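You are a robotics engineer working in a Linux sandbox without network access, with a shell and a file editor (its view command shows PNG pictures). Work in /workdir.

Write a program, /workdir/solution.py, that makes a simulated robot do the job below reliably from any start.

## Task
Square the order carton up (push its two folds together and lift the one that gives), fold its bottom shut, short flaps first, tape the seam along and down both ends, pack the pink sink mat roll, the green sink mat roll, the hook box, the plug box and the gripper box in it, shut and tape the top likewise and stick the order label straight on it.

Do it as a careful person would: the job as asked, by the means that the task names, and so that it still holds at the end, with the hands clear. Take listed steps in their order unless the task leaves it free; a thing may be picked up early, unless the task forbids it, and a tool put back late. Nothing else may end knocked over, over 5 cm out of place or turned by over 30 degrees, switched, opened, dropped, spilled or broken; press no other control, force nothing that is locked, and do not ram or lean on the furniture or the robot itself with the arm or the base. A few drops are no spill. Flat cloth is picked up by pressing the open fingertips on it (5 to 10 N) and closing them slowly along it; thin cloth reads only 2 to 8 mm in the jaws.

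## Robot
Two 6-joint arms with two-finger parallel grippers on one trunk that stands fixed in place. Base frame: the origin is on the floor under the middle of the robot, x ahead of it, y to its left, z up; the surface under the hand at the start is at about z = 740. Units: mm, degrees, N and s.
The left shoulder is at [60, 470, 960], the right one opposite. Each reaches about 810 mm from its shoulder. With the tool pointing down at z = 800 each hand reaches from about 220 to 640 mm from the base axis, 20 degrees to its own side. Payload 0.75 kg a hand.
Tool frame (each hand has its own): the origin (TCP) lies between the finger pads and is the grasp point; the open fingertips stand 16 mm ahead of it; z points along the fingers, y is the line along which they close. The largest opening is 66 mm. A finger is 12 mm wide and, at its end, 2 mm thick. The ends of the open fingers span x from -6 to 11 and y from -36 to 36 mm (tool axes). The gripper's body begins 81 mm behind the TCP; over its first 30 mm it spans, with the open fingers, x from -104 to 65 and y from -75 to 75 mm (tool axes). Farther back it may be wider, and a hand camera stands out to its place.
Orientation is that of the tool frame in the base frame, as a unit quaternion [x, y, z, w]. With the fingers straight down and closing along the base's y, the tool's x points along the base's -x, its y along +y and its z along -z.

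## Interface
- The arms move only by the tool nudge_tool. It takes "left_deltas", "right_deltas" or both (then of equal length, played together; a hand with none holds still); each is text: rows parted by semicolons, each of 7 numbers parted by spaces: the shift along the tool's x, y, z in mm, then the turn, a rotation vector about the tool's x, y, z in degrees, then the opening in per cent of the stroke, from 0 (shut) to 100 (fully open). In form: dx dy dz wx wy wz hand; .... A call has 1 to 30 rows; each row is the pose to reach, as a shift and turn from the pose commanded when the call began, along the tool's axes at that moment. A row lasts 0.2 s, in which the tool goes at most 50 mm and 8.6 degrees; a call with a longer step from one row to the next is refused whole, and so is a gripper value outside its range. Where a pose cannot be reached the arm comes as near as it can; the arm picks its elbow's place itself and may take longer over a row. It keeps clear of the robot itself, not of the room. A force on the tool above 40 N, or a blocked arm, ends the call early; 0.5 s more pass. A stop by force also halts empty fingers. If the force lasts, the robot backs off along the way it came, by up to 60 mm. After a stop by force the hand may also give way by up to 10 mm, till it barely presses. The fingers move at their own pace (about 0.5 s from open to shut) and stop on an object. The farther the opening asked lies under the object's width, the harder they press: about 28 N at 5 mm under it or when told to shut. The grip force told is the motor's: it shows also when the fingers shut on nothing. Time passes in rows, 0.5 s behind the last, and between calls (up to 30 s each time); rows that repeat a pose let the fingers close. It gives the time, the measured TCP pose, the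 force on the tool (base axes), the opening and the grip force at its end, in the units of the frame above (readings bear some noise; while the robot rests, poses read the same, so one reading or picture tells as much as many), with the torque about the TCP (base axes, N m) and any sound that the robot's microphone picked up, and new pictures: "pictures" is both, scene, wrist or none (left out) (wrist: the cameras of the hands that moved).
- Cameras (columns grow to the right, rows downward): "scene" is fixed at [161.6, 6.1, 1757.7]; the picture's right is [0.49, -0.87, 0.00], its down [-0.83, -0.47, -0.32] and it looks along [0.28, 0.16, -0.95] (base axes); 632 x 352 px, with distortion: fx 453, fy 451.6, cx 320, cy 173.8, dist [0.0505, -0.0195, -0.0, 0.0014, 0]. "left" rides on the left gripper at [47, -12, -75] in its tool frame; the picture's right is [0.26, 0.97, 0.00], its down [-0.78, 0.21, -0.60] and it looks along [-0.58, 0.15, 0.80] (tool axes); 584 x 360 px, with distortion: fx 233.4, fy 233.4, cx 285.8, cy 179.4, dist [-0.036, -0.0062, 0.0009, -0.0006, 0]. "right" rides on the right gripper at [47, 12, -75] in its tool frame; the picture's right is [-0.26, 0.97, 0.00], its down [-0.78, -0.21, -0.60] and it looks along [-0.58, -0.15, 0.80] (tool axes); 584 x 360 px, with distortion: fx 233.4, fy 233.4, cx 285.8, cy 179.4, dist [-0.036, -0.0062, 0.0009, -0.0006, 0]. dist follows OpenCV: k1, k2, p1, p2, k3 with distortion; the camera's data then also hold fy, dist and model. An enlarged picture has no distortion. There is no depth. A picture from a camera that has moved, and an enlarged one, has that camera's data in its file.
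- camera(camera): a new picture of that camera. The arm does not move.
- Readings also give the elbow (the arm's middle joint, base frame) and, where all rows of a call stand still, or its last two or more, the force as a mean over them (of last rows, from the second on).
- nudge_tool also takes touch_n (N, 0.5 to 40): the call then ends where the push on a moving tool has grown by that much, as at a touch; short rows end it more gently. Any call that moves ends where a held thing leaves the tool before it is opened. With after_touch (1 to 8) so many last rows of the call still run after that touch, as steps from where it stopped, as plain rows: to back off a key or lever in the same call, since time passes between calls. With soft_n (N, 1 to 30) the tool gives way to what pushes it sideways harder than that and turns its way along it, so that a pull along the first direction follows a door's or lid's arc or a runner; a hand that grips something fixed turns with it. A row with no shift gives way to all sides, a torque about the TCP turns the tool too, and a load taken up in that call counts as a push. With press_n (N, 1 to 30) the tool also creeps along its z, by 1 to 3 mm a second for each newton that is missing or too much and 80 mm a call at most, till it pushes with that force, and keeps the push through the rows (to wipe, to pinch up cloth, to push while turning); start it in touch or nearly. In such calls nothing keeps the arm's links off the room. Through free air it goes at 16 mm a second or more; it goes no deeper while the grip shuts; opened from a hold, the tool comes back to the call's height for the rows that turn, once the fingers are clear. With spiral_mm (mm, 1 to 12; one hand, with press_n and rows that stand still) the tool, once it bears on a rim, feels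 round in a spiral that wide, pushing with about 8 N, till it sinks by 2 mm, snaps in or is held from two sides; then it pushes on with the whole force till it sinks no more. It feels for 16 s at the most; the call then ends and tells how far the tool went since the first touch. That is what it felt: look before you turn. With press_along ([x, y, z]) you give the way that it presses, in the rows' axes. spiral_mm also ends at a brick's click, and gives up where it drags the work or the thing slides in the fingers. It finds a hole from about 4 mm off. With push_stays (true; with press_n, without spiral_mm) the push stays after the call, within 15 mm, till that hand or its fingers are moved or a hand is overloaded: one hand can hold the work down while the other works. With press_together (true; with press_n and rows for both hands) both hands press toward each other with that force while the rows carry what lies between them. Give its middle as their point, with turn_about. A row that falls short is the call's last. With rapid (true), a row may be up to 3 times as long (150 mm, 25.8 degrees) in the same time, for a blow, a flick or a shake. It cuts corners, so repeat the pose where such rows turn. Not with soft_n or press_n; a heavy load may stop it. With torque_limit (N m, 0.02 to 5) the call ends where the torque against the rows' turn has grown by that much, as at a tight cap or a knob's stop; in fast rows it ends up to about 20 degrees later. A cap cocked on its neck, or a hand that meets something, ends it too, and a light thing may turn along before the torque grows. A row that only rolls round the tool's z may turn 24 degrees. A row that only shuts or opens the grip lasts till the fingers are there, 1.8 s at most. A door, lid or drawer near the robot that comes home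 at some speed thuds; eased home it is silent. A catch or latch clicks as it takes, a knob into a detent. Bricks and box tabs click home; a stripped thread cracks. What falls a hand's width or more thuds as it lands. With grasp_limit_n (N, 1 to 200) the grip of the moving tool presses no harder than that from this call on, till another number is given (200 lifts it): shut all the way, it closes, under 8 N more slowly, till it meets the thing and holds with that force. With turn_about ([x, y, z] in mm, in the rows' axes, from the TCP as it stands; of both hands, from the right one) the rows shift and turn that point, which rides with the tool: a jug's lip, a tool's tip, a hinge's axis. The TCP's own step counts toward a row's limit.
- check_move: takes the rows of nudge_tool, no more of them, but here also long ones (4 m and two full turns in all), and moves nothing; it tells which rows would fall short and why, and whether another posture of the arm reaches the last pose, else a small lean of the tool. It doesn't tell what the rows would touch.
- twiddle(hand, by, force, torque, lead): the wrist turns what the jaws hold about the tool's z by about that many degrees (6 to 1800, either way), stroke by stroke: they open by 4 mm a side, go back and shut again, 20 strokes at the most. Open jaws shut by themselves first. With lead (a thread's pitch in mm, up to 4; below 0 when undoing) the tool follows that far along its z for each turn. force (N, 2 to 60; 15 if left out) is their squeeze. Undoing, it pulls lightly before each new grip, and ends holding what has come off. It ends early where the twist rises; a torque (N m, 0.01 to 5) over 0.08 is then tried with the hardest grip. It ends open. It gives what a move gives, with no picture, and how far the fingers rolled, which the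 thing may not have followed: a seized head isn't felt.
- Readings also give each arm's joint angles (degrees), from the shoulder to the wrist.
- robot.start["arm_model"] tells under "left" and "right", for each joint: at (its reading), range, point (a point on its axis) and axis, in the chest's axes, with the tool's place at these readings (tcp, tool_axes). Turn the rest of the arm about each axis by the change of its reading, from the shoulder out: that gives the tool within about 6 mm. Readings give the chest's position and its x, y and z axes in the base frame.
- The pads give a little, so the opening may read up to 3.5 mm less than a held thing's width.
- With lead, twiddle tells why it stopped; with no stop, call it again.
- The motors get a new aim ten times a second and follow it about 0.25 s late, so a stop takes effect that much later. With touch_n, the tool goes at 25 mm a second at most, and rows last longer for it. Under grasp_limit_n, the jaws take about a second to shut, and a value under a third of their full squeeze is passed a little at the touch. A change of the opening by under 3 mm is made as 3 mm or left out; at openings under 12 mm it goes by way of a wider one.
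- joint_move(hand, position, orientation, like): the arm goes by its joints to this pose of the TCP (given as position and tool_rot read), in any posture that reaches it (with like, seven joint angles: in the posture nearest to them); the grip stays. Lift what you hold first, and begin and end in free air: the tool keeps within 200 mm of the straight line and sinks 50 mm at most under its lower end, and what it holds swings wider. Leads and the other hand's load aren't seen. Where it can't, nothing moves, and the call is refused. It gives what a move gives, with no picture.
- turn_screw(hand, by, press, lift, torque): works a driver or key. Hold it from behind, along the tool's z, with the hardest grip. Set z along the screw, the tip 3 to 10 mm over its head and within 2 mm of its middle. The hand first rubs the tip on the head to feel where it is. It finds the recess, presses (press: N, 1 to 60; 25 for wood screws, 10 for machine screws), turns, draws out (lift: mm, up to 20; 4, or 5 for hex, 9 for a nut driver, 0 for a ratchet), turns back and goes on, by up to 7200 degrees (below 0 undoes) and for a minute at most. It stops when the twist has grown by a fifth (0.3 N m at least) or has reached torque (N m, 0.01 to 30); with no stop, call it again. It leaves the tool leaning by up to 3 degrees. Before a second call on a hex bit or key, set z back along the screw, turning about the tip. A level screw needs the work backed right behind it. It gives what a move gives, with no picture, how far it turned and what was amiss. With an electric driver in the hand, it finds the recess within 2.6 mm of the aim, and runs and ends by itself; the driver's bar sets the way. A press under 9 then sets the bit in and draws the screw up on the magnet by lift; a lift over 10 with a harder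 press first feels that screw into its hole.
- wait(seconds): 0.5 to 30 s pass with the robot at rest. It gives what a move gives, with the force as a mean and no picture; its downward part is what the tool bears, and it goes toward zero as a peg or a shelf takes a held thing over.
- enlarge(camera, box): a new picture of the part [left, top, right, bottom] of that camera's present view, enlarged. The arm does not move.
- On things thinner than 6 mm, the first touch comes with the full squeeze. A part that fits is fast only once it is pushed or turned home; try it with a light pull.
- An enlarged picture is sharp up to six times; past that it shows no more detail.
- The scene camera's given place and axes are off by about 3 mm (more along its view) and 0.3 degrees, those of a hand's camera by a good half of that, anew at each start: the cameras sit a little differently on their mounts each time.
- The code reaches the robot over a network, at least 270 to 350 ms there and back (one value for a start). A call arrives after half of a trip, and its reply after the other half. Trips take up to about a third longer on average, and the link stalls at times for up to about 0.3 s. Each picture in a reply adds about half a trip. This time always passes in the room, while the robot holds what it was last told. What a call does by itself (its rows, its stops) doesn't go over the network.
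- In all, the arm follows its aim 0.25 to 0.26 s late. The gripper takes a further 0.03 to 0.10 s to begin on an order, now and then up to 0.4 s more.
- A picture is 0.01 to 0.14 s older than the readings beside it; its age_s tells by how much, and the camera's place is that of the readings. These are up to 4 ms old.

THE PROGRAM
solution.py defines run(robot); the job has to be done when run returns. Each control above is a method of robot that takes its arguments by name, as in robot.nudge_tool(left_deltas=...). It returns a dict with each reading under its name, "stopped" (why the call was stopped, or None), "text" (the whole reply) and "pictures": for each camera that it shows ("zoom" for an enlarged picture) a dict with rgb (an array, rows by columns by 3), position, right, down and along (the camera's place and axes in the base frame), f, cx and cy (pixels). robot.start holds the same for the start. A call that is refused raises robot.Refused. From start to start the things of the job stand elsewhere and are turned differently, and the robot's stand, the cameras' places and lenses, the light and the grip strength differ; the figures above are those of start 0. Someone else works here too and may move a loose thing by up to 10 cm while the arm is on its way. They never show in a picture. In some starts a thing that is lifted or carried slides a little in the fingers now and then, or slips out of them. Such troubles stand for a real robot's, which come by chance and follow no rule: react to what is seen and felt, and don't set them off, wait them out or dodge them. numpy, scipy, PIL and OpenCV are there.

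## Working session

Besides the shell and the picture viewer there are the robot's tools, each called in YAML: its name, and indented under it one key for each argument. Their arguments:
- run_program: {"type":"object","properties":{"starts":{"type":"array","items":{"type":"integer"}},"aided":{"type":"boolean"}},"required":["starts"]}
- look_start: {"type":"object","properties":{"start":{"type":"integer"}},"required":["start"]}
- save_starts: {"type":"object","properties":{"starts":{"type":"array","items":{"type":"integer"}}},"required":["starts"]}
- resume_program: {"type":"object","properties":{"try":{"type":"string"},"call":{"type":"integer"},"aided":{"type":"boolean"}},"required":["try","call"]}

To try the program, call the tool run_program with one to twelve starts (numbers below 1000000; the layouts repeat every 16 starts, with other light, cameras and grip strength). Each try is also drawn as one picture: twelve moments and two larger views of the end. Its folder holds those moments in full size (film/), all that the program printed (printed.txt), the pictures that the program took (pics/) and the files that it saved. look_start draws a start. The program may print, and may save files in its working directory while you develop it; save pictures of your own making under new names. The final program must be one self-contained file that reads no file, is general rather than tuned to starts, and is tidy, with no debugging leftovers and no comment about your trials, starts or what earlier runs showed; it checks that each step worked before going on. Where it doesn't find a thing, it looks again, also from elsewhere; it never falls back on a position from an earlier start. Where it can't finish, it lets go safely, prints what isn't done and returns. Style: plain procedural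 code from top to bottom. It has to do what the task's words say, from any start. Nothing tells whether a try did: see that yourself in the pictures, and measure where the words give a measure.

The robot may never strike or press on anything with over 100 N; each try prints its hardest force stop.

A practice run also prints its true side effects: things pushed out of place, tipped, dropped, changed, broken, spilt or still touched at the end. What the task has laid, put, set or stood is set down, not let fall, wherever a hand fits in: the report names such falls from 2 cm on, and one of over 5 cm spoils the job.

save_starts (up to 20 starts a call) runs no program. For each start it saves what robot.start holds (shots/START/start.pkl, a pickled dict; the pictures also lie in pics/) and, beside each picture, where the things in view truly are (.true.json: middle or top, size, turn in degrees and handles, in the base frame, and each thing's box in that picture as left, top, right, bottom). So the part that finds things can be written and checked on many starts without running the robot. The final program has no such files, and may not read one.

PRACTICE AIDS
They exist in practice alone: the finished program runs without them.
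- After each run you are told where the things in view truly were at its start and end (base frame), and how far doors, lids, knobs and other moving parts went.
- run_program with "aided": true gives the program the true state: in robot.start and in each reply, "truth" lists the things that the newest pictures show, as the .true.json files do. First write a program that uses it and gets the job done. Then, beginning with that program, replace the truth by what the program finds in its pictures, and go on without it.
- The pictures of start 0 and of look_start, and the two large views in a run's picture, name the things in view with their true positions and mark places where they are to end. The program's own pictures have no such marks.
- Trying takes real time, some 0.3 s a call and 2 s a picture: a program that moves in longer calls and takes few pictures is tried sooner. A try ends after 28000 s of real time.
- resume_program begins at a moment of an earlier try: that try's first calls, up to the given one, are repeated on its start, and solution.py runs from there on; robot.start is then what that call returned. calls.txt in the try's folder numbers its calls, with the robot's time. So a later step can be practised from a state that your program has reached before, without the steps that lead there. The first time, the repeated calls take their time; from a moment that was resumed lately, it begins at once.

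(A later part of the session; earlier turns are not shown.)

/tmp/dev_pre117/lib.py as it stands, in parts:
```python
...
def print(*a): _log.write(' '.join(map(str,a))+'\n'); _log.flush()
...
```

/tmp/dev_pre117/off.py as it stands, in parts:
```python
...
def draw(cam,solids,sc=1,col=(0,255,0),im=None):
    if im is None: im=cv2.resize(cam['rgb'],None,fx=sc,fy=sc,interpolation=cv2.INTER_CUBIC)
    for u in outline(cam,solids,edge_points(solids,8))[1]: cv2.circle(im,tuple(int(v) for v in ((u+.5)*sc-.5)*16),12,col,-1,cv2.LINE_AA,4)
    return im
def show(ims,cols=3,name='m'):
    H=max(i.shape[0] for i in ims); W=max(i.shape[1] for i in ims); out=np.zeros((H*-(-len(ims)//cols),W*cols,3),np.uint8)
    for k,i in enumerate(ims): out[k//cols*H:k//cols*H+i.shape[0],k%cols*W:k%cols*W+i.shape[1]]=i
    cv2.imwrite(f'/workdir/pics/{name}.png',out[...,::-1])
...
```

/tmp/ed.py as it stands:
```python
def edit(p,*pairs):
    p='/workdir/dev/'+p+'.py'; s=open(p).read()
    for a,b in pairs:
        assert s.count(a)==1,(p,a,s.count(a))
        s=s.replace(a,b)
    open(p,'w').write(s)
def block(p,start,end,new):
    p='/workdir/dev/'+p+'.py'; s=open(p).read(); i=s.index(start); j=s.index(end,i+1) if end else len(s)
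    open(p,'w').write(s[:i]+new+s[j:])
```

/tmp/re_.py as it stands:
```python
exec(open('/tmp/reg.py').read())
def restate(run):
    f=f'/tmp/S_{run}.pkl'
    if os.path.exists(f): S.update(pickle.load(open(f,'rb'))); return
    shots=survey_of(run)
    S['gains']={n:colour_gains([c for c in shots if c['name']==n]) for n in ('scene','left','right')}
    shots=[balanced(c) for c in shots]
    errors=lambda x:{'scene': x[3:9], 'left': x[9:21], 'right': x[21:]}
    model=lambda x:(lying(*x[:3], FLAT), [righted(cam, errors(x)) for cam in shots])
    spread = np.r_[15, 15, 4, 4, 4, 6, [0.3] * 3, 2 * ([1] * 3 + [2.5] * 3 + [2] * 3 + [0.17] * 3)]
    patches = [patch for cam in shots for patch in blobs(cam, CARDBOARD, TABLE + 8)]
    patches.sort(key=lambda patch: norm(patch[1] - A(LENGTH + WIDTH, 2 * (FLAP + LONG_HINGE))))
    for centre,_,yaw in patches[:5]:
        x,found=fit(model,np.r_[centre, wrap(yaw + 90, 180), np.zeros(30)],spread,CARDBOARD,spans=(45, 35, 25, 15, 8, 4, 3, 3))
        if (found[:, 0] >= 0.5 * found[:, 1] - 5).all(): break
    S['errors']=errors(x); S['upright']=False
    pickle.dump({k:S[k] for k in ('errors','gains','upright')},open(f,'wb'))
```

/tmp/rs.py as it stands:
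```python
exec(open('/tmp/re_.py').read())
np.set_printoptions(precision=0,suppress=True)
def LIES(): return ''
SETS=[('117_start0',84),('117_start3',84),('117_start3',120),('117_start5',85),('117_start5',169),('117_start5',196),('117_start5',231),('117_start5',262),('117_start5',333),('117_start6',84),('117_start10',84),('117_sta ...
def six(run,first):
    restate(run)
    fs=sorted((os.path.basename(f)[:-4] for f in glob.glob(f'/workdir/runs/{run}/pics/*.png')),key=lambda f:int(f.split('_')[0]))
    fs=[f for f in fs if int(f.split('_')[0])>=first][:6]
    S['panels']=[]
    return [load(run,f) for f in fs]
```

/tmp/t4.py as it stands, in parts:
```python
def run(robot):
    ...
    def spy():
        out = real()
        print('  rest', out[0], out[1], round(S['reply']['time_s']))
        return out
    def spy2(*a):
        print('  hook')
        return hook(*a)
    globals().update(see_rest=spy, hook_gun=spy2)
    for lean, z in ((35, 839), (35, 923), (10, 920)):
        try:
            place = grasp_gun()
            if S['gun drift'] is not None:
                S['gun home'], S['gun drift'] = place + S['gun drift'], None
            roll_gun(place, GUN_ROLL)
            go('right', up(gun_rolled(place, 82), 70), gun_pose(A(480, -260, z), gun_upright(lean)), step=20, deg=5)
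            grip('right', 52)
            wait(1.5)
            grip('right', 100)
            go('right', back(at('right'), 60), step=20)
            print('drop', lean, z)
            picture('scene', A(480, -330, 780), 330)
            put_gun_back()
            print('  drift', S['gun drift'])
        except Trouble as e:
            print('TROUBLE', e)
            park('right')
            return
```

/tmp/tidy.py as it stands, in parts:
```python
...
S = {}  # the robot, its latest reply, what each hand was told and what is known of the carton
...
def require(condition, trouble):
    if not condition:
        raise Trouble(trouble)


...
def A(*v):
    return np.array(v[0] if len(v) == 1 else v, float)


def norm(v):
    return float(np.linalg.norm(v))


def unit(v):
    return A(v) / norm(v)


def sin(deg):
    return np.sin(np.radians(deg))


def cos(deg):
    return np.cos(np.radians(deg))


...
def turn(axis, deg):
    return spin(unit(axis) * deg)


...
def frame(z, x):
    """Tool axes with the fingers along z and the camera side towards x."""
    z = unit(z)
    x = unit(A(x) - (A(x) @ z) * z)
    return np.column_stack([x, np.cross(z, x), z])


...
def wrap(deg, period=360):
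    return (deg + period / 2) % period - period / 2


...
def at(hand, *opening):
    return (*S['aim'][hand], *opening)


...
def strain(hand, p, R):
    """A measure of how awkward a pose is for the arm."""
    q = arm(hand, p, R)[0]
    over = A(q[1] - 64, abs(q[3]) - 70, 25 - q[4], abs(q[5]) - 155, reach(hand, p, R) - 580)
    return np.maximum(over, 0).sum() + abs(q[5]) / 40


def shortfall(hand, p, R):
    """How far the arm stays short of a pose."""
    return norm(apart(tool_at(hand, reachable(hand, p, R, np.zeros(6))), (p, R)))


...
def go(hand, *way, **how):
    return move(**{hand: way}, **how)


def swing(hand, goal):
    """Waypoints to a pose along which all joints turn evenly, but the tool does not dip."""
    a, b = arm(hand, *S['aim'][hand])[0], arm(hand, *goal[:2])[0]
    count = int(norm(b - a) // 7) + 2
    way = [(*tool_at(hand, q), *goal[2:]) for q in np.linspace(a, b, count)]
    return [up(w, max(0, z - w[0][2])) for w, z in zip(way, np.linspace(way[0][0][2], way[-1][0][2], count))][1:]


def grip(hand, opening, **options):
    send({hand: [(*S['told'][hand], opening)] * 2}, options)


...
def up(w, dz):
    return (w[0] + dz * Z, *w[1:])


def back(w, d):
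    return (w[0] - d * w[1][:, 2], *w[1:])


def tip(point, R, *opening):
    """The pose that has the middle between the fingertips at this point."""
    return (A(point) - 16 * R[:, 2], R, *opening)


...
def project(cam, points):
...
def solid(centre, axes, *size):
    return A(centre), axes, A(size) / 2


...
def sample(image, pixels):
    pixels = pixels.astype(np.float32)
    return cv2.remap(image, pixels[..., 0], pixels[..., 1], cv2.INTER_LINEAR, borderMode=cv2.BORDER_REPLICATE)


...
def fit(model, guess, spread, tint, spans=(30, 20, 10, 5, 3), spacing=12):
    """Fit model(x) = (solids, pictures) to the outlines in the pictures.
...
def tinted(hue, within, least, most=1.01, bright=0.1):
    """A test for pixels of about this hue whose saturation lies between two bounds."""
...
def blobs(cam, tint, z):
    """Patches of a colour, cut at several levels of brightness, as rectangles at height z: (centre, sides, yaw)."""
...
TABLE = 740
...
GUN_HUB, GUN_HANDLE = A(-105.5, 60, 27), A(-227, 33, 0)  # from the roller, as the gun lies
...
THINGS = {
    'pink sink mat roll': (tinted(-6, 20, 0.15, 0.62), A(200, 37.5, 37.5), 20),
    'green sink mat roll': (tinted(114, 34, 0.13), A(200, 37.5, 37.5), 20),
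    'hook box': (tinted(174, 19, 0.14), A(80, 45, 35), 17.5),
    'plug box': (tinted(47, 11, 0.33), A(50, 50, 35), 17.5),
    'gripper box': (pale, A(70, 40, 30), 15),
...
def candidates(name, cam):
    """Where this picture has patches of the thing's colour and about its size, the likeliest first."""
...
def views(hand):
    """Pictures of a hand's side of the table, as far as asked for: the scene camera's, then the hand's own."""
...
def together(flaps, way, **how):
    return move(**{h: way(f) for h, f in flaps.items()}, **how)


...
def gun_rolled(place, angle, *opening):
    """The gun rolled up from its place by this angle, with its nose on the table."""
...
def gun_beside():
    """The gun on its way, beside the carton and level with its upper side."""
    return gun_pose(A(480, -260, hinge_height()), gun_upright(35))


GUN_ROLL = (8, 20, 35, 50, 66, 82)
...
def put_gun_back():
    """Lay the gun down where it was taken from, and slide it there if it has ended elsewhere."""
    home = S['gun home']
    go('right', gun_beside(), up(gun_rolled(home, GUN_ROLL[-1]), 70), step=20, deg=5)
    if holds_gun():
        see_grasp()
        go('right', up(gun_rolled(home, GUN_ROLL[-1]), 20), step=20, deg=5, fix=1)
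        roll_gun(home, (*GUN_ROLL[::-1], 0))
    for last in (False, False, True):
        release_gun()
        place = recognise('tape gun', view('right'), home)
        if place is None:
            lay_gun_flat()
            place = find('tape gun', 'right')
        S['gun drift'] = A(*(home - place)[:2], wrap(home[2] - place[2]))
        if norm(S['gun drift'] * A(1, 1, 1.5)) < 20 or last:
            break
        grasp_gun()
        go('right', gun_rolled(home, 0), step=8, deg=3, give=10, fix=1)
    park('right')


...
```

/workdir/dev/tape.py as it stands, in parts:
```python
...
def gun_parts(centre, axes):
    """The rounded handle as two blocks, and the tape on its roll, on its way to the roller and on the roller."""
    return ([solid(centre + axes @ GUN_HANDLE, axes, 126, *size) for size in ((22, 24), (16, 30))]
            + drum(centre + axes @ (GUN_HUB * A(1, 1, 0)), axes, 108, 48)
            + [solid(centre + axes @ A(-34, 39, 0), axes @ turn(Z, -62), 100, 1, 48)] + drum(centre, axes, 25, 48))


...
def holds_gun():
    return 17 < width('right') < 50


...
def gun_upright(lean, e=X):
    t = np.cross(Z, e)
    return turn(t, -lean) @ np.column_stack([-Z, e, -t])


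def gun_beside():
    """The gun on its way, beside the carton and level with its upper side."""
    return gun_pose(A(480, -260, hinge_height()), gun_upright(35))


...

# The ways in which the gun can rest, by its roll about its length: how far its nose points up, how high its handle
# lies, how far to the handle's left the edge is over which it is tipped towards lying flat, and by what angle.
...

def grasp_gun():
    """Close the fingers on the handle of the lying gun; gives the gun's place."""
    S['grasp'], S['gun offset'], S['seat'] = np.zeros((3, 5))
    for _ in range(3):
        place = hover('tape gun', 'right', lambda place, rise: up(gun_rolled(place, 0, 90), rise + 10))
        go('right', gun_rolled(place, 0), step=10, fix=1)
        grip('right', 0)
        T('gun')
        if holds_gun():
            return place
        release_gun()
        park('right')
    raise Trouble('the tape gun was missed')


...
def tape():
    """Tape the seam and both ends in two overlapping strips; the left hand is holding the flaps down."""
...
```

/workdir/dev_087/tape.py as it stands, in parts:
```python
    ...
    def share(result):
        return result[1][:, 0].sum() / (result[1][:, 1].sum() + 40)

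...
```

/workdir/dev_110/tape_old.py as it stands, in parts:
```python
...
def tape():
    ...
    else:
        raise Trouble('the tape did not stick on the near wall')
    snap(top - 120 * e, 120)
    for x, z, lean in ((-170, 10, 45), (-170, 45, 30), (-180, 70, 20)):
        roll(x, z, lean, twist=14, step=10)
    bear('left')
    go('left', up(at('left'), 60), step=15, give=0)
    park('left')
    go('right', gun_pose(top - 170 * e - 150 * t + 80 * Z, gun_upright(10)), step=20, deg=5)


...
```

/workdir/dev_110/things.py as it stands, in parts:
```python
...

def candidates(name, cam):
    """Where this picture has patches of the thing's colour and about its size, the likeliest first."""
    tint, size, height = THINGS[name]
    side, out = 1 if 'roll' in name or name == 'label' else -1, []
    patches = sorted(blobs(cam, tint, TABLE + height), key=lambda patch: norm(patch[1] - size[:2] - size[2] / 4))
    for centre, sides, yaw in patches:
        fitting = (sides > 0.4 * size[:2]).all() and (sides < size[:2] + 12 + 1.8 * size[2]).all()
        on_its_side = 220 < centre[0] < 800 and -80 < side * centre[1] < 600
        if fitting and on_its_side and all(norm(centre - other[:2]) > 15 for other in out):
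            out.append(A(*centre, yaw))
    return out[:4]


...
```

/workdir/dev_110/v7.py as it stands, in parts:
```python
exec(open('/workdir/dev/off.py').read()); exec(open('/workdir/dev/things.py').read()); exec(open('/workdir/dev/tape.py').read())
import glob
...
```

View /workdir/pics/m.png

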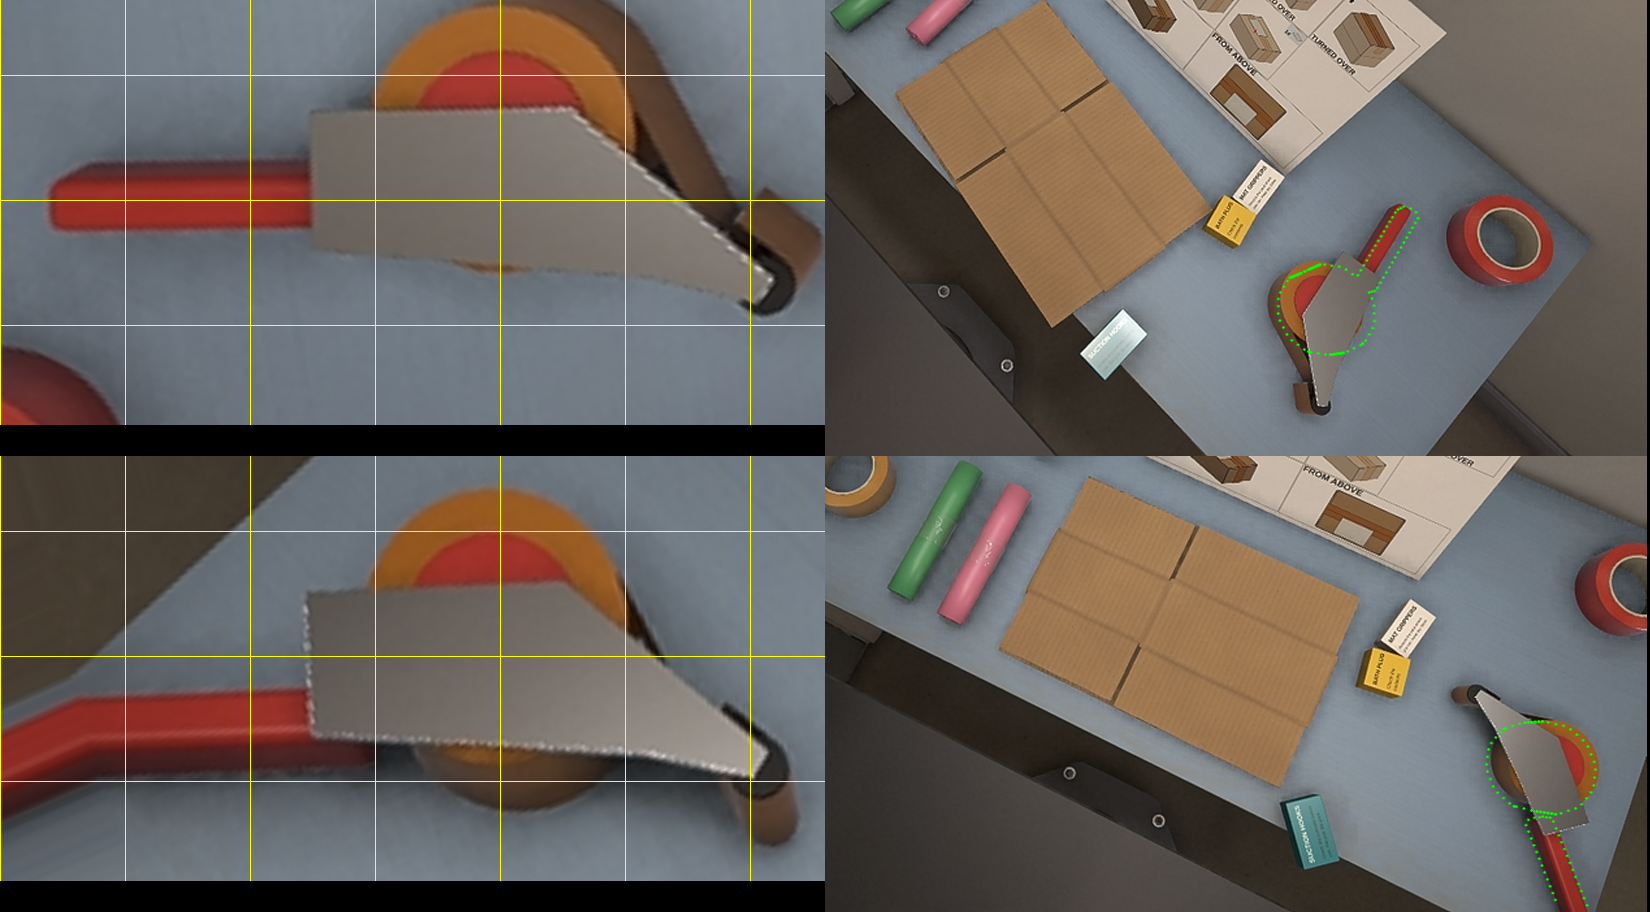

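```bash
cd /workdir && cat > /tmp/e.py <<'E'
exec(open('/tmp/ed.py').read())
edit('tape',("gun_upright(35))","gun_upright(10))"))
s=open('dev/tape.py').read()
a=s.index("# The ways in which the gun can rest"); b=s.index("def grasp_gun():")
s=s[:a]+'''# The ways in which the gun can rest: its roll about its length, how far its nose points up and how high its handle
# lies; then how far left of the handle it is tipped over an edge, by what angle, and how far left of its place.
GUN_RESTS = {'flat': (0, 0, 29, 0, 0, 0), 'overturned': (180, 0, 28, -81, 80, 45),
             'on its lower edge': (90, 6, 20, 29, -40, -43), 'on its upper edge': (-90, 20, 36, -29, 40, 3),
             'on its nose': (-90, -50, 164, -29, 50, 70)}


def gun_resting(rest, place):
    """The roller and axes of a resting gun, from its handle's x, y and yaw and how it is raised and tilted besides."""
    roll, pitch, high = GUN_RESTS[rest][:3]
    axes = turn(Z, place[2]) @ turn(Y, -pitch - place[4]) @ turn(X, roll + place[5])
    return A(*place[:2], TABLE + high + place[3]) - axes @ GUN_HANDLE, axes


def gun_handle(place, aside=0):
    """The place of the handle's middle when the gun lies flat with its hub at this place."""
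    return np.r_[place + turn(Z, place[2]) @ (GUN_HANDLE - GUN_HUB + aside * Y) * A(1, 1, 0), 0, 0, 0]


def see_rest():
    """How the gun rests and where, from all views together."""
    def model(rest, place):
        centre, axes = gun_resting(rest, place)
        parts = gun_parts(centre, axes)
        plate = [solid(centre + axes @ A(u, v, -27.5), axes @ turn(Z, a), *size, 3)
                 for u, v, a, *size in ((-131, 43, 0, 102, 62), (-58, 30, -32, 104, 40))]
        return parts[:8], [{**cam, 'hiding': cam['hiding'] + S['panels'] + parts[8:] + plate} for cam in cams]

    def attempt(rest, guess):
        return rest, *fit(lambda x: model(rest, x), guess, (15, 15, 15, 10, 3, 3), tinted(14, 24, 0.3),
                          spans=(30, 15, 8, 4, 3), spacing=8)

    def score(result):
        return result[2][:, 0].sum() * share(result[2])

    park('right')
    cams, fits = list(views('right')), []
    for rest, (_, pitch, high, *_) in GUN_RESTS.items():
        handles = [guess for cam in cams for guess in candidates('gun handle', cam, high)[:2]]
        for k, guess in enumerate(handles):
            if all(norm(guess[:2] - other[:2]) > 25 for other in handles[:k]):
                fits += [attempt(rest, np.r_[guess + more * Z, 0, 0, 0]) for more in range(0, 360, 180 if pitch > -30 else 60)]
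    fits = [attempt(rest, place + A(0, 0, 0, more, 0, 0)) for rest, place, _ in sorted(fits, key=score)[-4:] for more in (0, 25)]
    T('note', 'rests', [(r, i0(x), round(float(share(f)), 2), int(f[:, 0].sum())) for r, x, f in sorted(fits, key=score)[::-1]], LIES())
    return max((f for f in fits if share(f[2]) > 0.45), key=score, default=(None, None))[:2]


def hook_gun(rest, place):
    """Put the shut fingers behind the gun's roll, and draw it nearer."""
    centre, axes = gun_resting(rest, place)
    ahead = turn(Z, place[2]) @ X
    behind = centre + axes @ (GUN_HUB * A(1, 1, 0)) - 85 * ahead
    out = unit((behind - S['shoulder']['right']) * A(1, 1, 0))
    hooks = [tip(behind, frame(sin(lean) * out - cos(lean) * Z, ahead), 0) for lean in (0, 8, 16, 24)]
    hooks = [hook for hook in hooks if shortfall('right', *hook[:2]) < 8]
    require(hooks and ahead @ out < -0.3, 'the tape gun has fallen out of reach')
    p, R, _ = hooks[0]
    go('right', *swing('right', up(hooks[0], 110)), step=40, fix=1)
    go('right', (p, R), (p + 135 * ahead, R), (p + 115 * ahead, R), step=10, give=0)
    go('right', up(at('right'), 110), step=15, give=0)


def right_gun(rest, place, astray):
    """Take the handle from above; draw the gun home and tip it over an edge, or first turn it round in the open."""
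    def held(place, angle, flip):
        axes = turn(Z, place[2])
        pivot, rolled = A(*place[:2], TABLE + place[3]) + edge * axes[:, 1], axes @ turn(X, angle)
        return pivot + rolled @ A(-10, -edge, high + 5), rolled @ frame(A(sin(5), 0, -cos(5)), flip * X)

    high, edge, angle, aside = GUN_RESTS[rest][2:]
    if abs(astray) < 60:
        stops = [(gun_handle(S['gun home'], aside), a) for a in np.linspace(0, angle, 5)]
    else:
        stops = [(gun_handle(A(460, -390, place[2] - a)), 0) for a in np.linspace(0, np.clip(astray, -160, 160), 11)]
    ways = [[held(*stop, flip) for stop in [(place, 0)] + stops] for flip in (-1, 1)]
    way = min(ways, key=lambda way: max(strain('right', *w) for w in way))
    if shortfall('right', *way[0]) > 10:
        return hook_gun(rest, place)
    go('right', *swing('right', up((*way[0], 100), 90)), step=40, fix=1)
    go('right', up(way[0], 30), step=15, fix=1)
    go('right', way[0], step=10, give=0)
    grip('right', 0)
    T('handle', hands='right')
    if holds_gun():
        go('right', *way[1:], step=8, deg=3, give=0)
    grip('right', 90)
    go('right', back(at('right'), 60), up(back(at('right'), 60), 90), step=12, give=0)


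def lay_gun_flat():
    """Bring the gun back onto its side plate and its usual way round, if it has come down otherwise."""
    for _ in range(7):
        rest, place = see_rest()
        if rest is None:
            return
        astray = wrap(place[2] - S['gun home'][2] - 70) + 70
        if rest == 'flat' and abs(astray) < 60 and place[3] < 12:
            return
        right_gun(rest, place, astray)
    park('right')


'''+s[b:]
open('dev/tape.py','w').write(s)
edit('things',('''def candidates(name, cam):
    """Where this picture has patches of the thing's colour and about its size, the likeliest first."""
    tint, size, height = THINGS[name]
''','''def candidates(name, cam, high=None):
    """Where this picture has patches of the thing's colour and about its size, the likeliest first."""
    tint, size, height = THINGS[name]
'''),("blobs(cam, tint, TABLE + height), key","blobs(cam, tint, TABLE + (high or height)), key"))
E
python3 /tmp/e.py
cat > /tmp/v.py <<'E'
exec(open('/tmp/rs.py').read())
i0=lambda v:np.round(v).astype(int).tolist()
def park(*a): pass
def T(*a,**k):
    seen=set(); out=[]
    for r in a[2]:
        if r[0] not in seen: out.append(r); seen.add(r[0])
    print('   ',out[:3])
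part=int(sys.argv[1]); res=[]
for k,(run,first) in list(enumerate(SETS))[part::2]:
    cams=six(run,first); views=lambda h:cams
    t=time.time(); rest,place=see_rest(); print(k,run,first,rest,round(time.time()-t),flush=True)
    im=u8(cams[0])['rgb'].copy()
    if rest: im=draw(u8(cams[0]),gun_parts(*gun_resting(rest,place))[:8],1)
    cv2.putText(im,f'{k} {rest}',(5,20),0,.6,(255,255,0),2); cv2.imwrite(f'/tmp/rest_{k:02d}.png',cv2.resize(im,(480,270))[...,::-1])
E
export OMP_NUM_THREADS=1 OPENBLAS_NUM_THREADS=1; (timeout 560 python3 /tmp/v.py 0 > /tmp/o0 2>&1 & timeout 560 python3 /tmp/v.py 1 > /tmp/o1 2>&1; wait); cat /tmp/o0 /tmp/o1; python3 mont.py /tmp/m.png 4 1.0 /tmp/rest_*.png
```

```text
    [('on its nose', [459, -344, 359, -4, 2, -1], 0.84, 272)]
0 117_start0 84 on its nose 29
    [('overturned', [360, -508, 42, -3, 2, -1], 0.65, 111), ('flat', [363, -512, 20, 4, -1, -1], 0.48, 99), ('on its nose', [683, -422, 310, -13, 1, -2], 0.31, 129)]
2 117_start3 120 overturned 31
    [('on its upper edge', [646, -357, 165, -1, 1, -1], 0.81, 369), ('on its lower edge', [642, -357, 165, 0, -2, 1], 0.65, 216), ('on its nose', [587, -331, -15, -1, 6, -1], 0.48, 220)]
4 117_start5 169 on its upper edge 31
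    [('on its upper edge', [332, -463, 14, 5, -1, 0], 0.81, 138), ('on its nose', [518, -410, 199, -7, 6, 2], 0.52, 139), ('on its lower edge', [331, -460, 13, 8, -6, 0], 0.66, 109)]
6 117_start5 231 on its upper edge 29
    [('flat', [624, -468, -13, 6, -2, -1], 0.7, 222), ('overturned', [618, -480, 172, -6, 3, 2], 0.66, 210), ('on its nose', [486, -387, -44, -4, -2, 3], 0.41, 264)]
8 117_start5 333 flat 27
    [('on its nose', [372, -328, 114, 1, 2, 0], 0.73, 216), ('on its upper edge', [341, -273, 113, 6, 2, -4], 0.28, 90)]
10 117_start10 84 on its nose 33
    [('on its nose', [483, -336, -5, -23, -1, 4], 0.47, 306), ('overturned', [669, -375, 189, 1, -2, 4], 0.48, 177), ('flat', [670, -366, 170, -7, 2, -2], 0.32, 140)]
12 117_start11 163 on its nose 29
    [('flat', [406, -411, -5, -2, 0, 0], 0.88, 302), ('overturned', [408, -416, 22, 8, -5, 0], 0.67, 212), ('on its upper edge', [408, -412, 14, -10, -3, 5], 0.47, 150)]
14 111_start138 1491 flat 35
    [('flat', [403, -421, -2, -2, -1, -1], 0.89, 301), ('overturned', [406, -431, 28, -1, -2, -1], 0.7, 195), ('on its upper edge', [404, -423, 16, -11, -5, 5], 0.48, 145)]
16 111_start138 1616 flat 31
    [('overturned', [508, -338, 191, -6, 3, 2], 0.89, 324), ('flat', [510, -338, 190, -7, 3, 1], 0.58, 206)]
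1 117_start3 84 overturned 35
    [('flat', [488, -324, 140, 37, -10, -13], 0.79, 328), ('on its nose', [445, -301, -40, -23, -3, 1], 0.46, 221)]
3 117_start5 85 flat 50
    [('on its upper edge', [527, -327, 164, -1, 1, 1], 0.81, 372), ('on its lower edge', [522, -327, 164, 2, -3, 1], 0.58, 222), ('overturned', [522, -328, 162, -12, 2, -5], 0.35, 133)]
5 117_start5 196 on its upper edge 34
    [('flat', [420, -434, -34, -4, 0, -3], 0.85, 229), ('overturned', [420, -429, -10, 7, -3, -1], 0.64, 168), ('on its nose', [657, -415, -13, 21, -2, -3], 0.42, 168)]
7 117_start5 262 flat 29
    [('flat', [508, -302, 129, 36, -1, 2], 0.84, 359), ('on its upper edge', [411, -208, -50, -8, -4, -5], 0.51, 291), ('overturned', [497, -314, 147, 40, -1, 1], 0.55, 216)]
9 117_start6 84 flat 42
    [('flat', [307, -372, 18, -1, 2, 15], 0.82, 246), ('overturned', [309, -373, 44, 5, 4, 5], 0.63, 150)]
11 117_start11 85 flat 40
    [('on its lower edge', [470, -465, 13, -3, 1, 0], 0.85, 262), ('flat', [611, -481, -13, 4, -2, -1], 0.61, 198), ('overturned', [605, -461, 3, 15, -6, 2], 0.55, 179)]
13 111_start138 1462 on its lower edge 33
    [('on its lower edge', [492, -466, 18, -3, 0, 0], 0.84, 264), ('flat', [491, -467, 193, -13, -2, -2], 0.51, 115), ('overturned', [490, -471, 13, -16, 1, 2], 0.41, 128)]
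15 111_start138 1586 on its lower edge 29
    [('on its upper edge', [779, -311, 168, -2, 1, -2], 0.84, 272), ('on its nose', [716, -305, 159, -3, 1, -7], 0.64, 270), ('on its lower edge', [688, -296, -7, 2, 2, -1], 0.39, 228)]
17 111_start138 1716 on its upper edge 24
```

View /tmp/m.png

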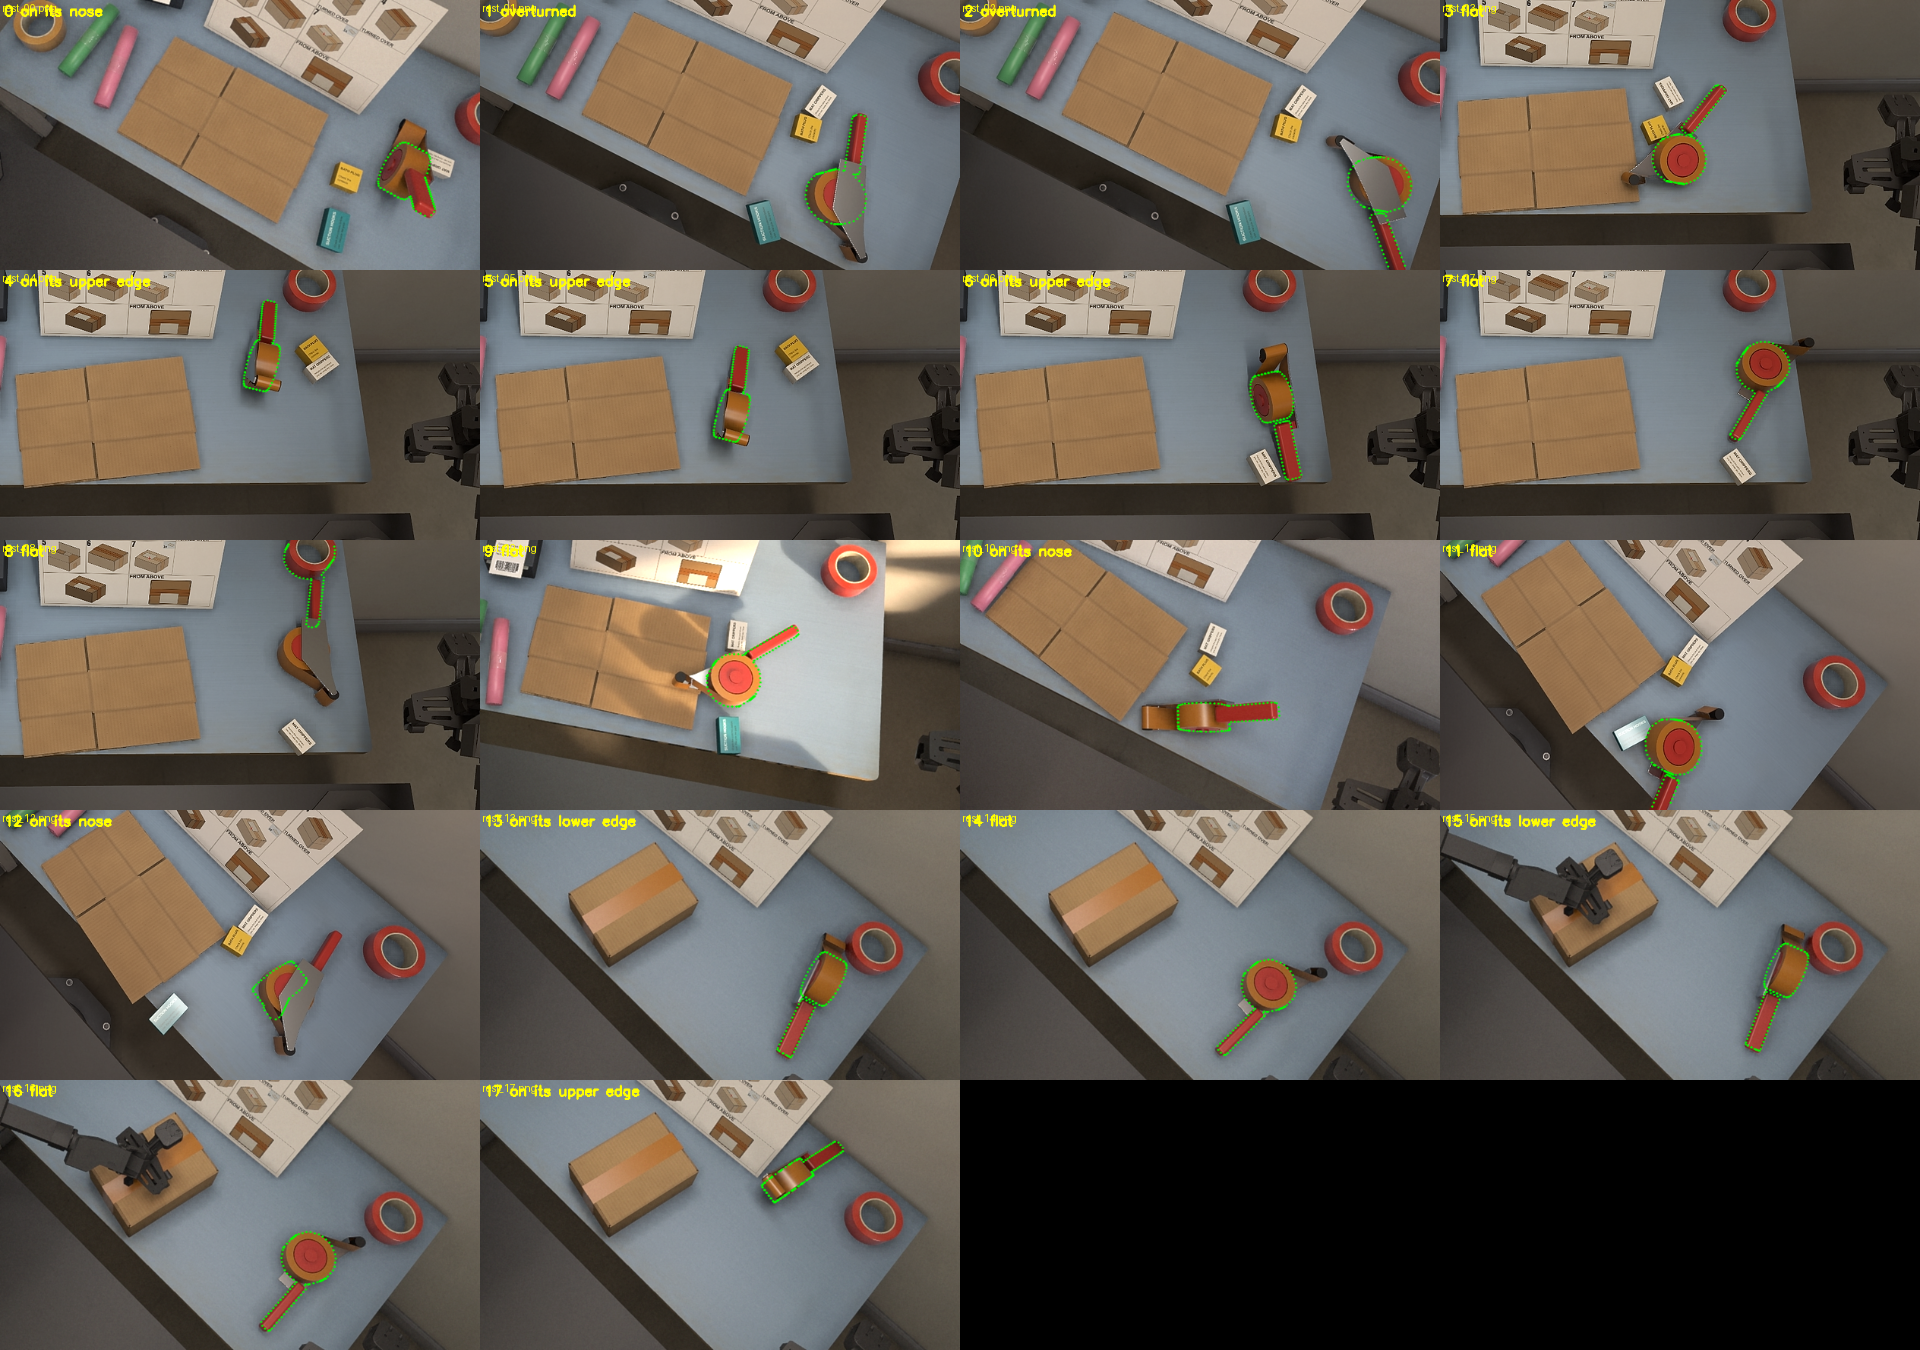

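```bash
cd /workdir && cat > /tmp/e.py <<'E'
exec(open('/tmp/ed.py').read())
edit('tape',("""    def score(result):
        return result[2][:, 0].sum() * share(result[2])
""","""    def score(result):
        \"\"\"How much of the outline fits, provided that the roll has the colour of this tape.\"\"\"
        rest, place, found = result
        centre, axes = gun_resting(rest, place)
        ring = [centre + axes @ (GUN_HUB * A(1, 1, 0) + 46 * turn(Z, a) @ X) for a in range(0, 360, 20)]
        orange = np.mean([sample(mask, project(cam, [ring])) for cam, mask in zip(cams, tape_masks)])
        return found[:, 0].sum() * share(found) ** 3 * min(orange, 0.15)
"""),("""    cams, fits = list(views('right')), []
""","""    cams, fits = list(views('right')), []
    tape_masks = [tinted(29, 11, 0.4)(cam['rgb']).astype(np.float32) for cam in cams]
"""),("""                fits += [attempt(rest, np.r_[guess + more * Z, 0, 0, 0]) for more in range(0, 360, 180 if pitch > -30 else 60)]
""","""                turns = range(0, 360, 180 if pitch > -30 else 60)
                fits += [attempt(rest, np.r_[guess + more * Z, 0, 0, 0]) for more in turns]
"""),("""    fits = [attempt(rest, place + A(0, 0, 0, more, 0, 0)) for rest, place, _ in sorted(fits, key=score)[-4:] for more in (0, 25)]
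""","""    fits = [attempt(rest, place * A(1, 1, 1, 0, 0, 0) + A(0, 0, 0, raised, 0, 0))
            for rest, place, _ in sorted(fits, key=score)[-5:] for raised in (0, 30)] + fits
"""))
E
python3 /tmp/e.py
export OMP_NUM_THREADS=1 OPENBLAS_NUM_THREADS=1; (timeout 560 python3 /tmp/v.py 0 > /tmp/o0 2>&1 & timeout 560 python3 /tmp/v.py 1 > /tmp/o1 2>&1; wait); cat /tmp/o0 /tmp/o1 | cut -c1-190
cat > /tmp/v2.py <<'E'
exec(open('/tmp/rs.py').read())
cams=six(*SETS[12]); print(S['errors'])
show([cv2.resize(draw(u8(c),gun_parts(*gun_resting('overturned',A(669,-375,189,1,-2,4)))[:8],1),(584,340)) for c in cams],3)
E
python3 /tmp/v2.py
```

```text
    [('on its nose', [459, -344, -1, -4, 2, 0], 0.85, 270), ('overturned', [701, -429, 171, -8, -1, 0], 0.29, 95), ('flat', [478, -335, -31, -6, 0, -1], 0.26, 116)]
0 117_start0 84 on its nose 34
    [('overturned', [360, -508, 42, -2, 1, -1], 0.66, 116), ('flat', [364, -515, 21, 0, 0, 0], 0.48, 99), ('on its upper edge', [358, -509, 37, -2, -3, 1], 0.39, 65)]
2 117_start3 120 overturned 34
    [('on its upper edge', [646, -358, 165, 0, 1, 0], 0.82, 380), ('on its lower edge', [641, -357, 165, 0, -2, 1], 0.63, 209), ('on its nose', [588, -332, -16, -1, 2, -1], 0.5, 232)]
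4 117_start5 169 on its upper edge 31
    [('on its upper edge', [332, -463, 14, 4, -1, 0], 0.83, 140), ('on its lower edge', [339, -471, 17, -3, -3, -2], 0.6, 108), ('on its nose', [513, -416, 197, -4, 3, 1], 0.5, 124)]
6 117_start5 231 on its upper edge 30
    [('overturned', [617, -479, 173, -5, 2, 2], 0.67, 219), ('on its nose', [487, -386, -44, -4, -2, 2], 0.39, 247), ('flat', [625, -471, -12, 1, 0, 0], 0.7, 221)]
8 117_start5 333 overturned 32
    [('on its nose', [372, -328, 113, 2, 2, 0], 0.79, 283), ('on its upper edge', [339, -284, 109, 25, -2, -1], 0.29, 84), ('on its lower edge', [340, -273, 111, 2, 3, 1], 0.28, 90)]
10 117_start10 84 on its nose 33
    [('overturned', [669, -374, 190, 3, -2, 3], 0.5, 180), ('on its nose', [481, -334, -7, -11, -1, 3], 0.38, 202), ('flat', [676, -367, 169, -12, 2, 0], 0.3, 134)]
12 117_start11 163 overturned 30
    [('flat', [406, -411, -5, -2, 0, 0], 0.88, 304), ('overturned', [408, -414, 22, 7, -4, 0], 0.66, 209), ('on its upper edge', [408, -411, 14, -9, -3, 3], 0.47, 147)]
14 111_start138 1491 flat 37
    [('flat', [402, -421, -2, -2, -1, -1], 0.89, 296), ('overturned', [403, -424, 25, 0, -2, -1], 0.7, 202), ('on its upper edge', [404, -423, 19, -11, -3, 3], 0.47, 134)]
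16 111_start138 1616 flat 33
    [('overturned', [508, -338, 191, -5, 3, 2], 0.89, 328), ('on its upper edge', [519, -331, 178, -4, 2, 1], 0.31, 141), ('flat', [369, -311, 191, 19, 1, -2], 0.34, 75)]
1 117_start3 84 overturned 38
    [('flat', [489, -323, 141, 32, -7, -4], 0.55, 228), ('on its upper edge', [486, -321, 138, 23, -1, -2], 0.42, 231), ('overturned', [489, -332, 161, 13, -2, -3], 0.41, 166)]
3 117_start5 85 flat 37
    [('on its upper edge', [527, -327, 164, -1, 1, 1], 0.82, 374), ('on its lower edge', [522, -326, 164, 1, -3, 1], 0.56, 211), ('overturned', [520, -328, 162, -7, 0, -3], 0.38, 143)]
5 117_start5 196 on its upper edge 29
    [('flat', [420, -434, -34, -3, 0, -2], 0.88, 238), ('overturned', [419, -431, -10, 0, -1, -1], 0.64, 168), ('on its upper edge', [414, -429, -16, -8, 0, 2], 0.47, 126)]
7 117_start5 262 flat 35
    [('flat', [508, -302, 129, 36, 0, 2], 0.85, 359), ('on its upper edge', [411, -208, -50, -8, -3, -5], 0.54, 310), ('overturned', [497, -314, 146, 39, -1, 1], 0.54, 208)]
9 117_start6 84 flat 49
    [('flat', [307, -371, 17, 1, 1, 7], 0.59, 179), ('overturned', [309, -374, 43, 5, 2, 4], 0.56, 143), ('on its lower edge', [307, -371, 19, 8, -2, 1], 0.47, 137)]
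11 117_start11 85 flat 38
    [('on its lower edge', [470, -465, 13, -3, 1, 0], 0.85, 261), ('flat', [611, -481, -13, 3, -2, -1], 0.62, 201), ('overturned', [605, -462, 3, 15, -4, 2], 0.56, 184)]
13 111_start138 1462 on its lower edge 34
    [('on its lower edge', [492, -466, 18, -3, 1, 0], 0.86, 269), ('overturned', [490, -470, 12, -15, 1, 1], 0.42, 133), ('on its upper edge', [487, -464, 16, 0, 2, 0], 0.41, 127)]
15 111_start138 1586 on its lower edge 38
    [('on its upper edge', [778, -311, 167, -1, 1, -1], 0.85, 264), ('on its nose', [722, -302, 163, -10, -1, -5], 0.64, 277), ('on its lower edge', [768, -308, 166, 11, -3, 0], 0.64, 102)]
17 111_start138 1716 on its upper edge 22
{'scene': array([-2., -2.,  1., -0.,  0., -0.]), 'left': array([-1.,  0., -0.,  4., -0.,  2., -1.,  1.,  0.,  0., -0.,  0.]), 'right': array([-1., -0.,  0.,  1.,  1., -0.,  0.,  1.,  1., -0., -0., -0.])}
```

View /workdir/pics/m.png

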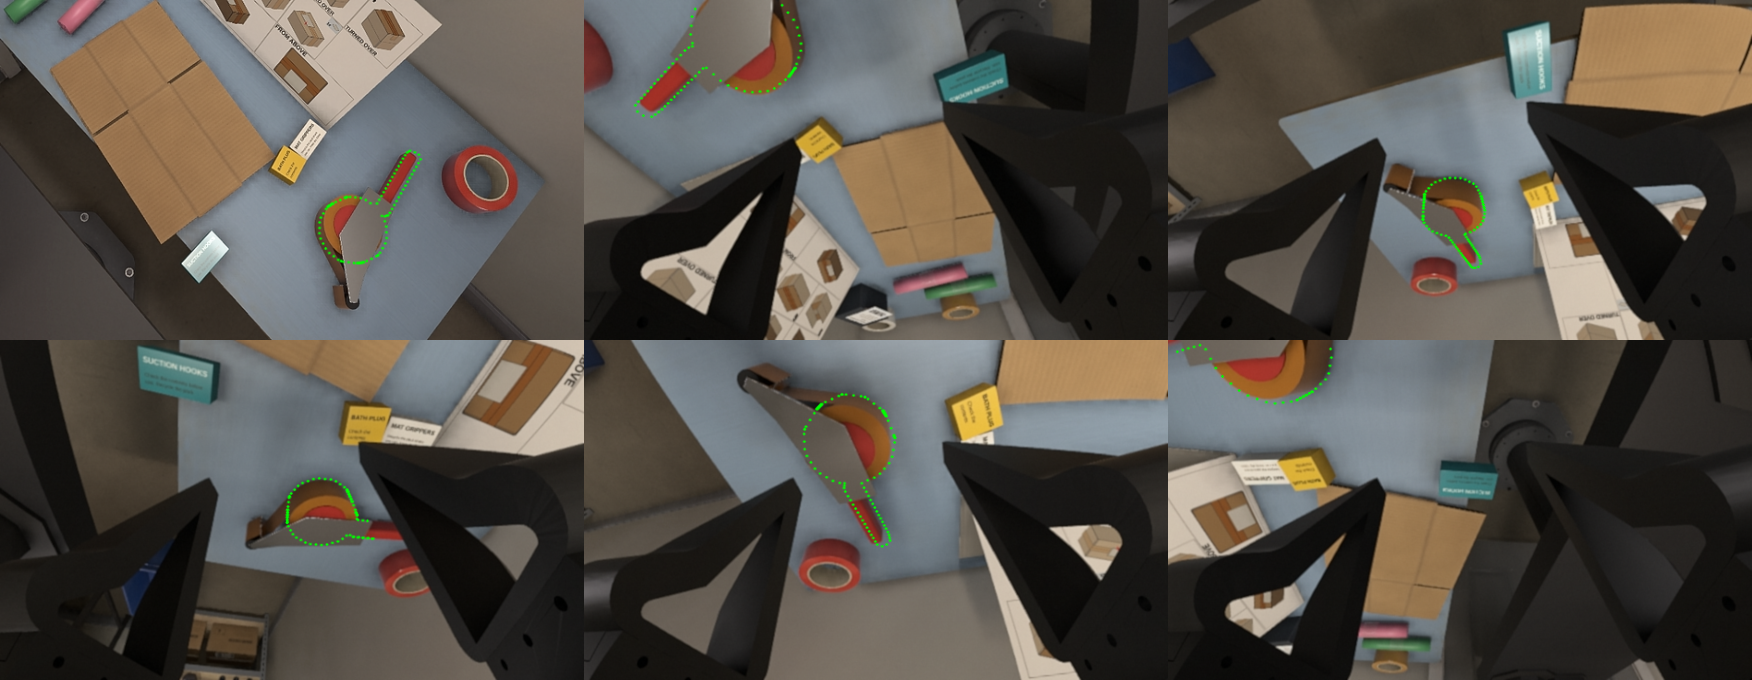

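```bash
cd /workdir && cat > /tmp/e.py <<'E'
exec(open('/tmp/ed.py').read())
edit('tape',("guess, (15, 15, 15, 10, 3, 3), tinted(14, 24, 0.3)","guess, (15, 15, 15, 10, 6, 9), tinted(14, 24, 0.3)"),
("""    go('right', gun_beside(), up(gun_rolled(home, GUN_ROLL[-1]), 70), step=20, deg=5)
    if holds_gun():
""","""    if holds_gun():
        go('right', gun_beside(), up(gun_rolled(home, GUN_ROLL[-1]), 70), step=20, deg=5)
    if holds_gun():
"""))
s=open('/tmp/t4.py').read()
s=s.replace("for lean, z in ((35, 839), (35, 923), (10, 920)):","for lean, y, z in ((10, -350, 839), (40, -380, 830), (10, -350, 923)):").replace("A(480, -260, z)","A(480, y, z)")
s=s.replace("""            grip('right', 100)
            go('right', back(at('right'), 60), step=20)
""","""            grip('right', 100)
""")
open('/tmp/t4.py','w').write(s)
E
python3 /tmp/e.py; python3 mk.py /tmp/tidy.py; cat /tmp/tidy.py /tmp/t4.py > solution.py
export OMP_NUM_THREADS=1 OPENBLAS_NUM_THREADS=1; nohup sh -c 'nice python3 /tmp/v.py 0 > /tmp/o0 2>&1; nice python3 /tmp/v.py 1 > /tmp/o1 2>&1' >/dev/null 2>&1 &
```

```text
undefined set()
unused top ['run'] []
2000 lines; 1 long
```

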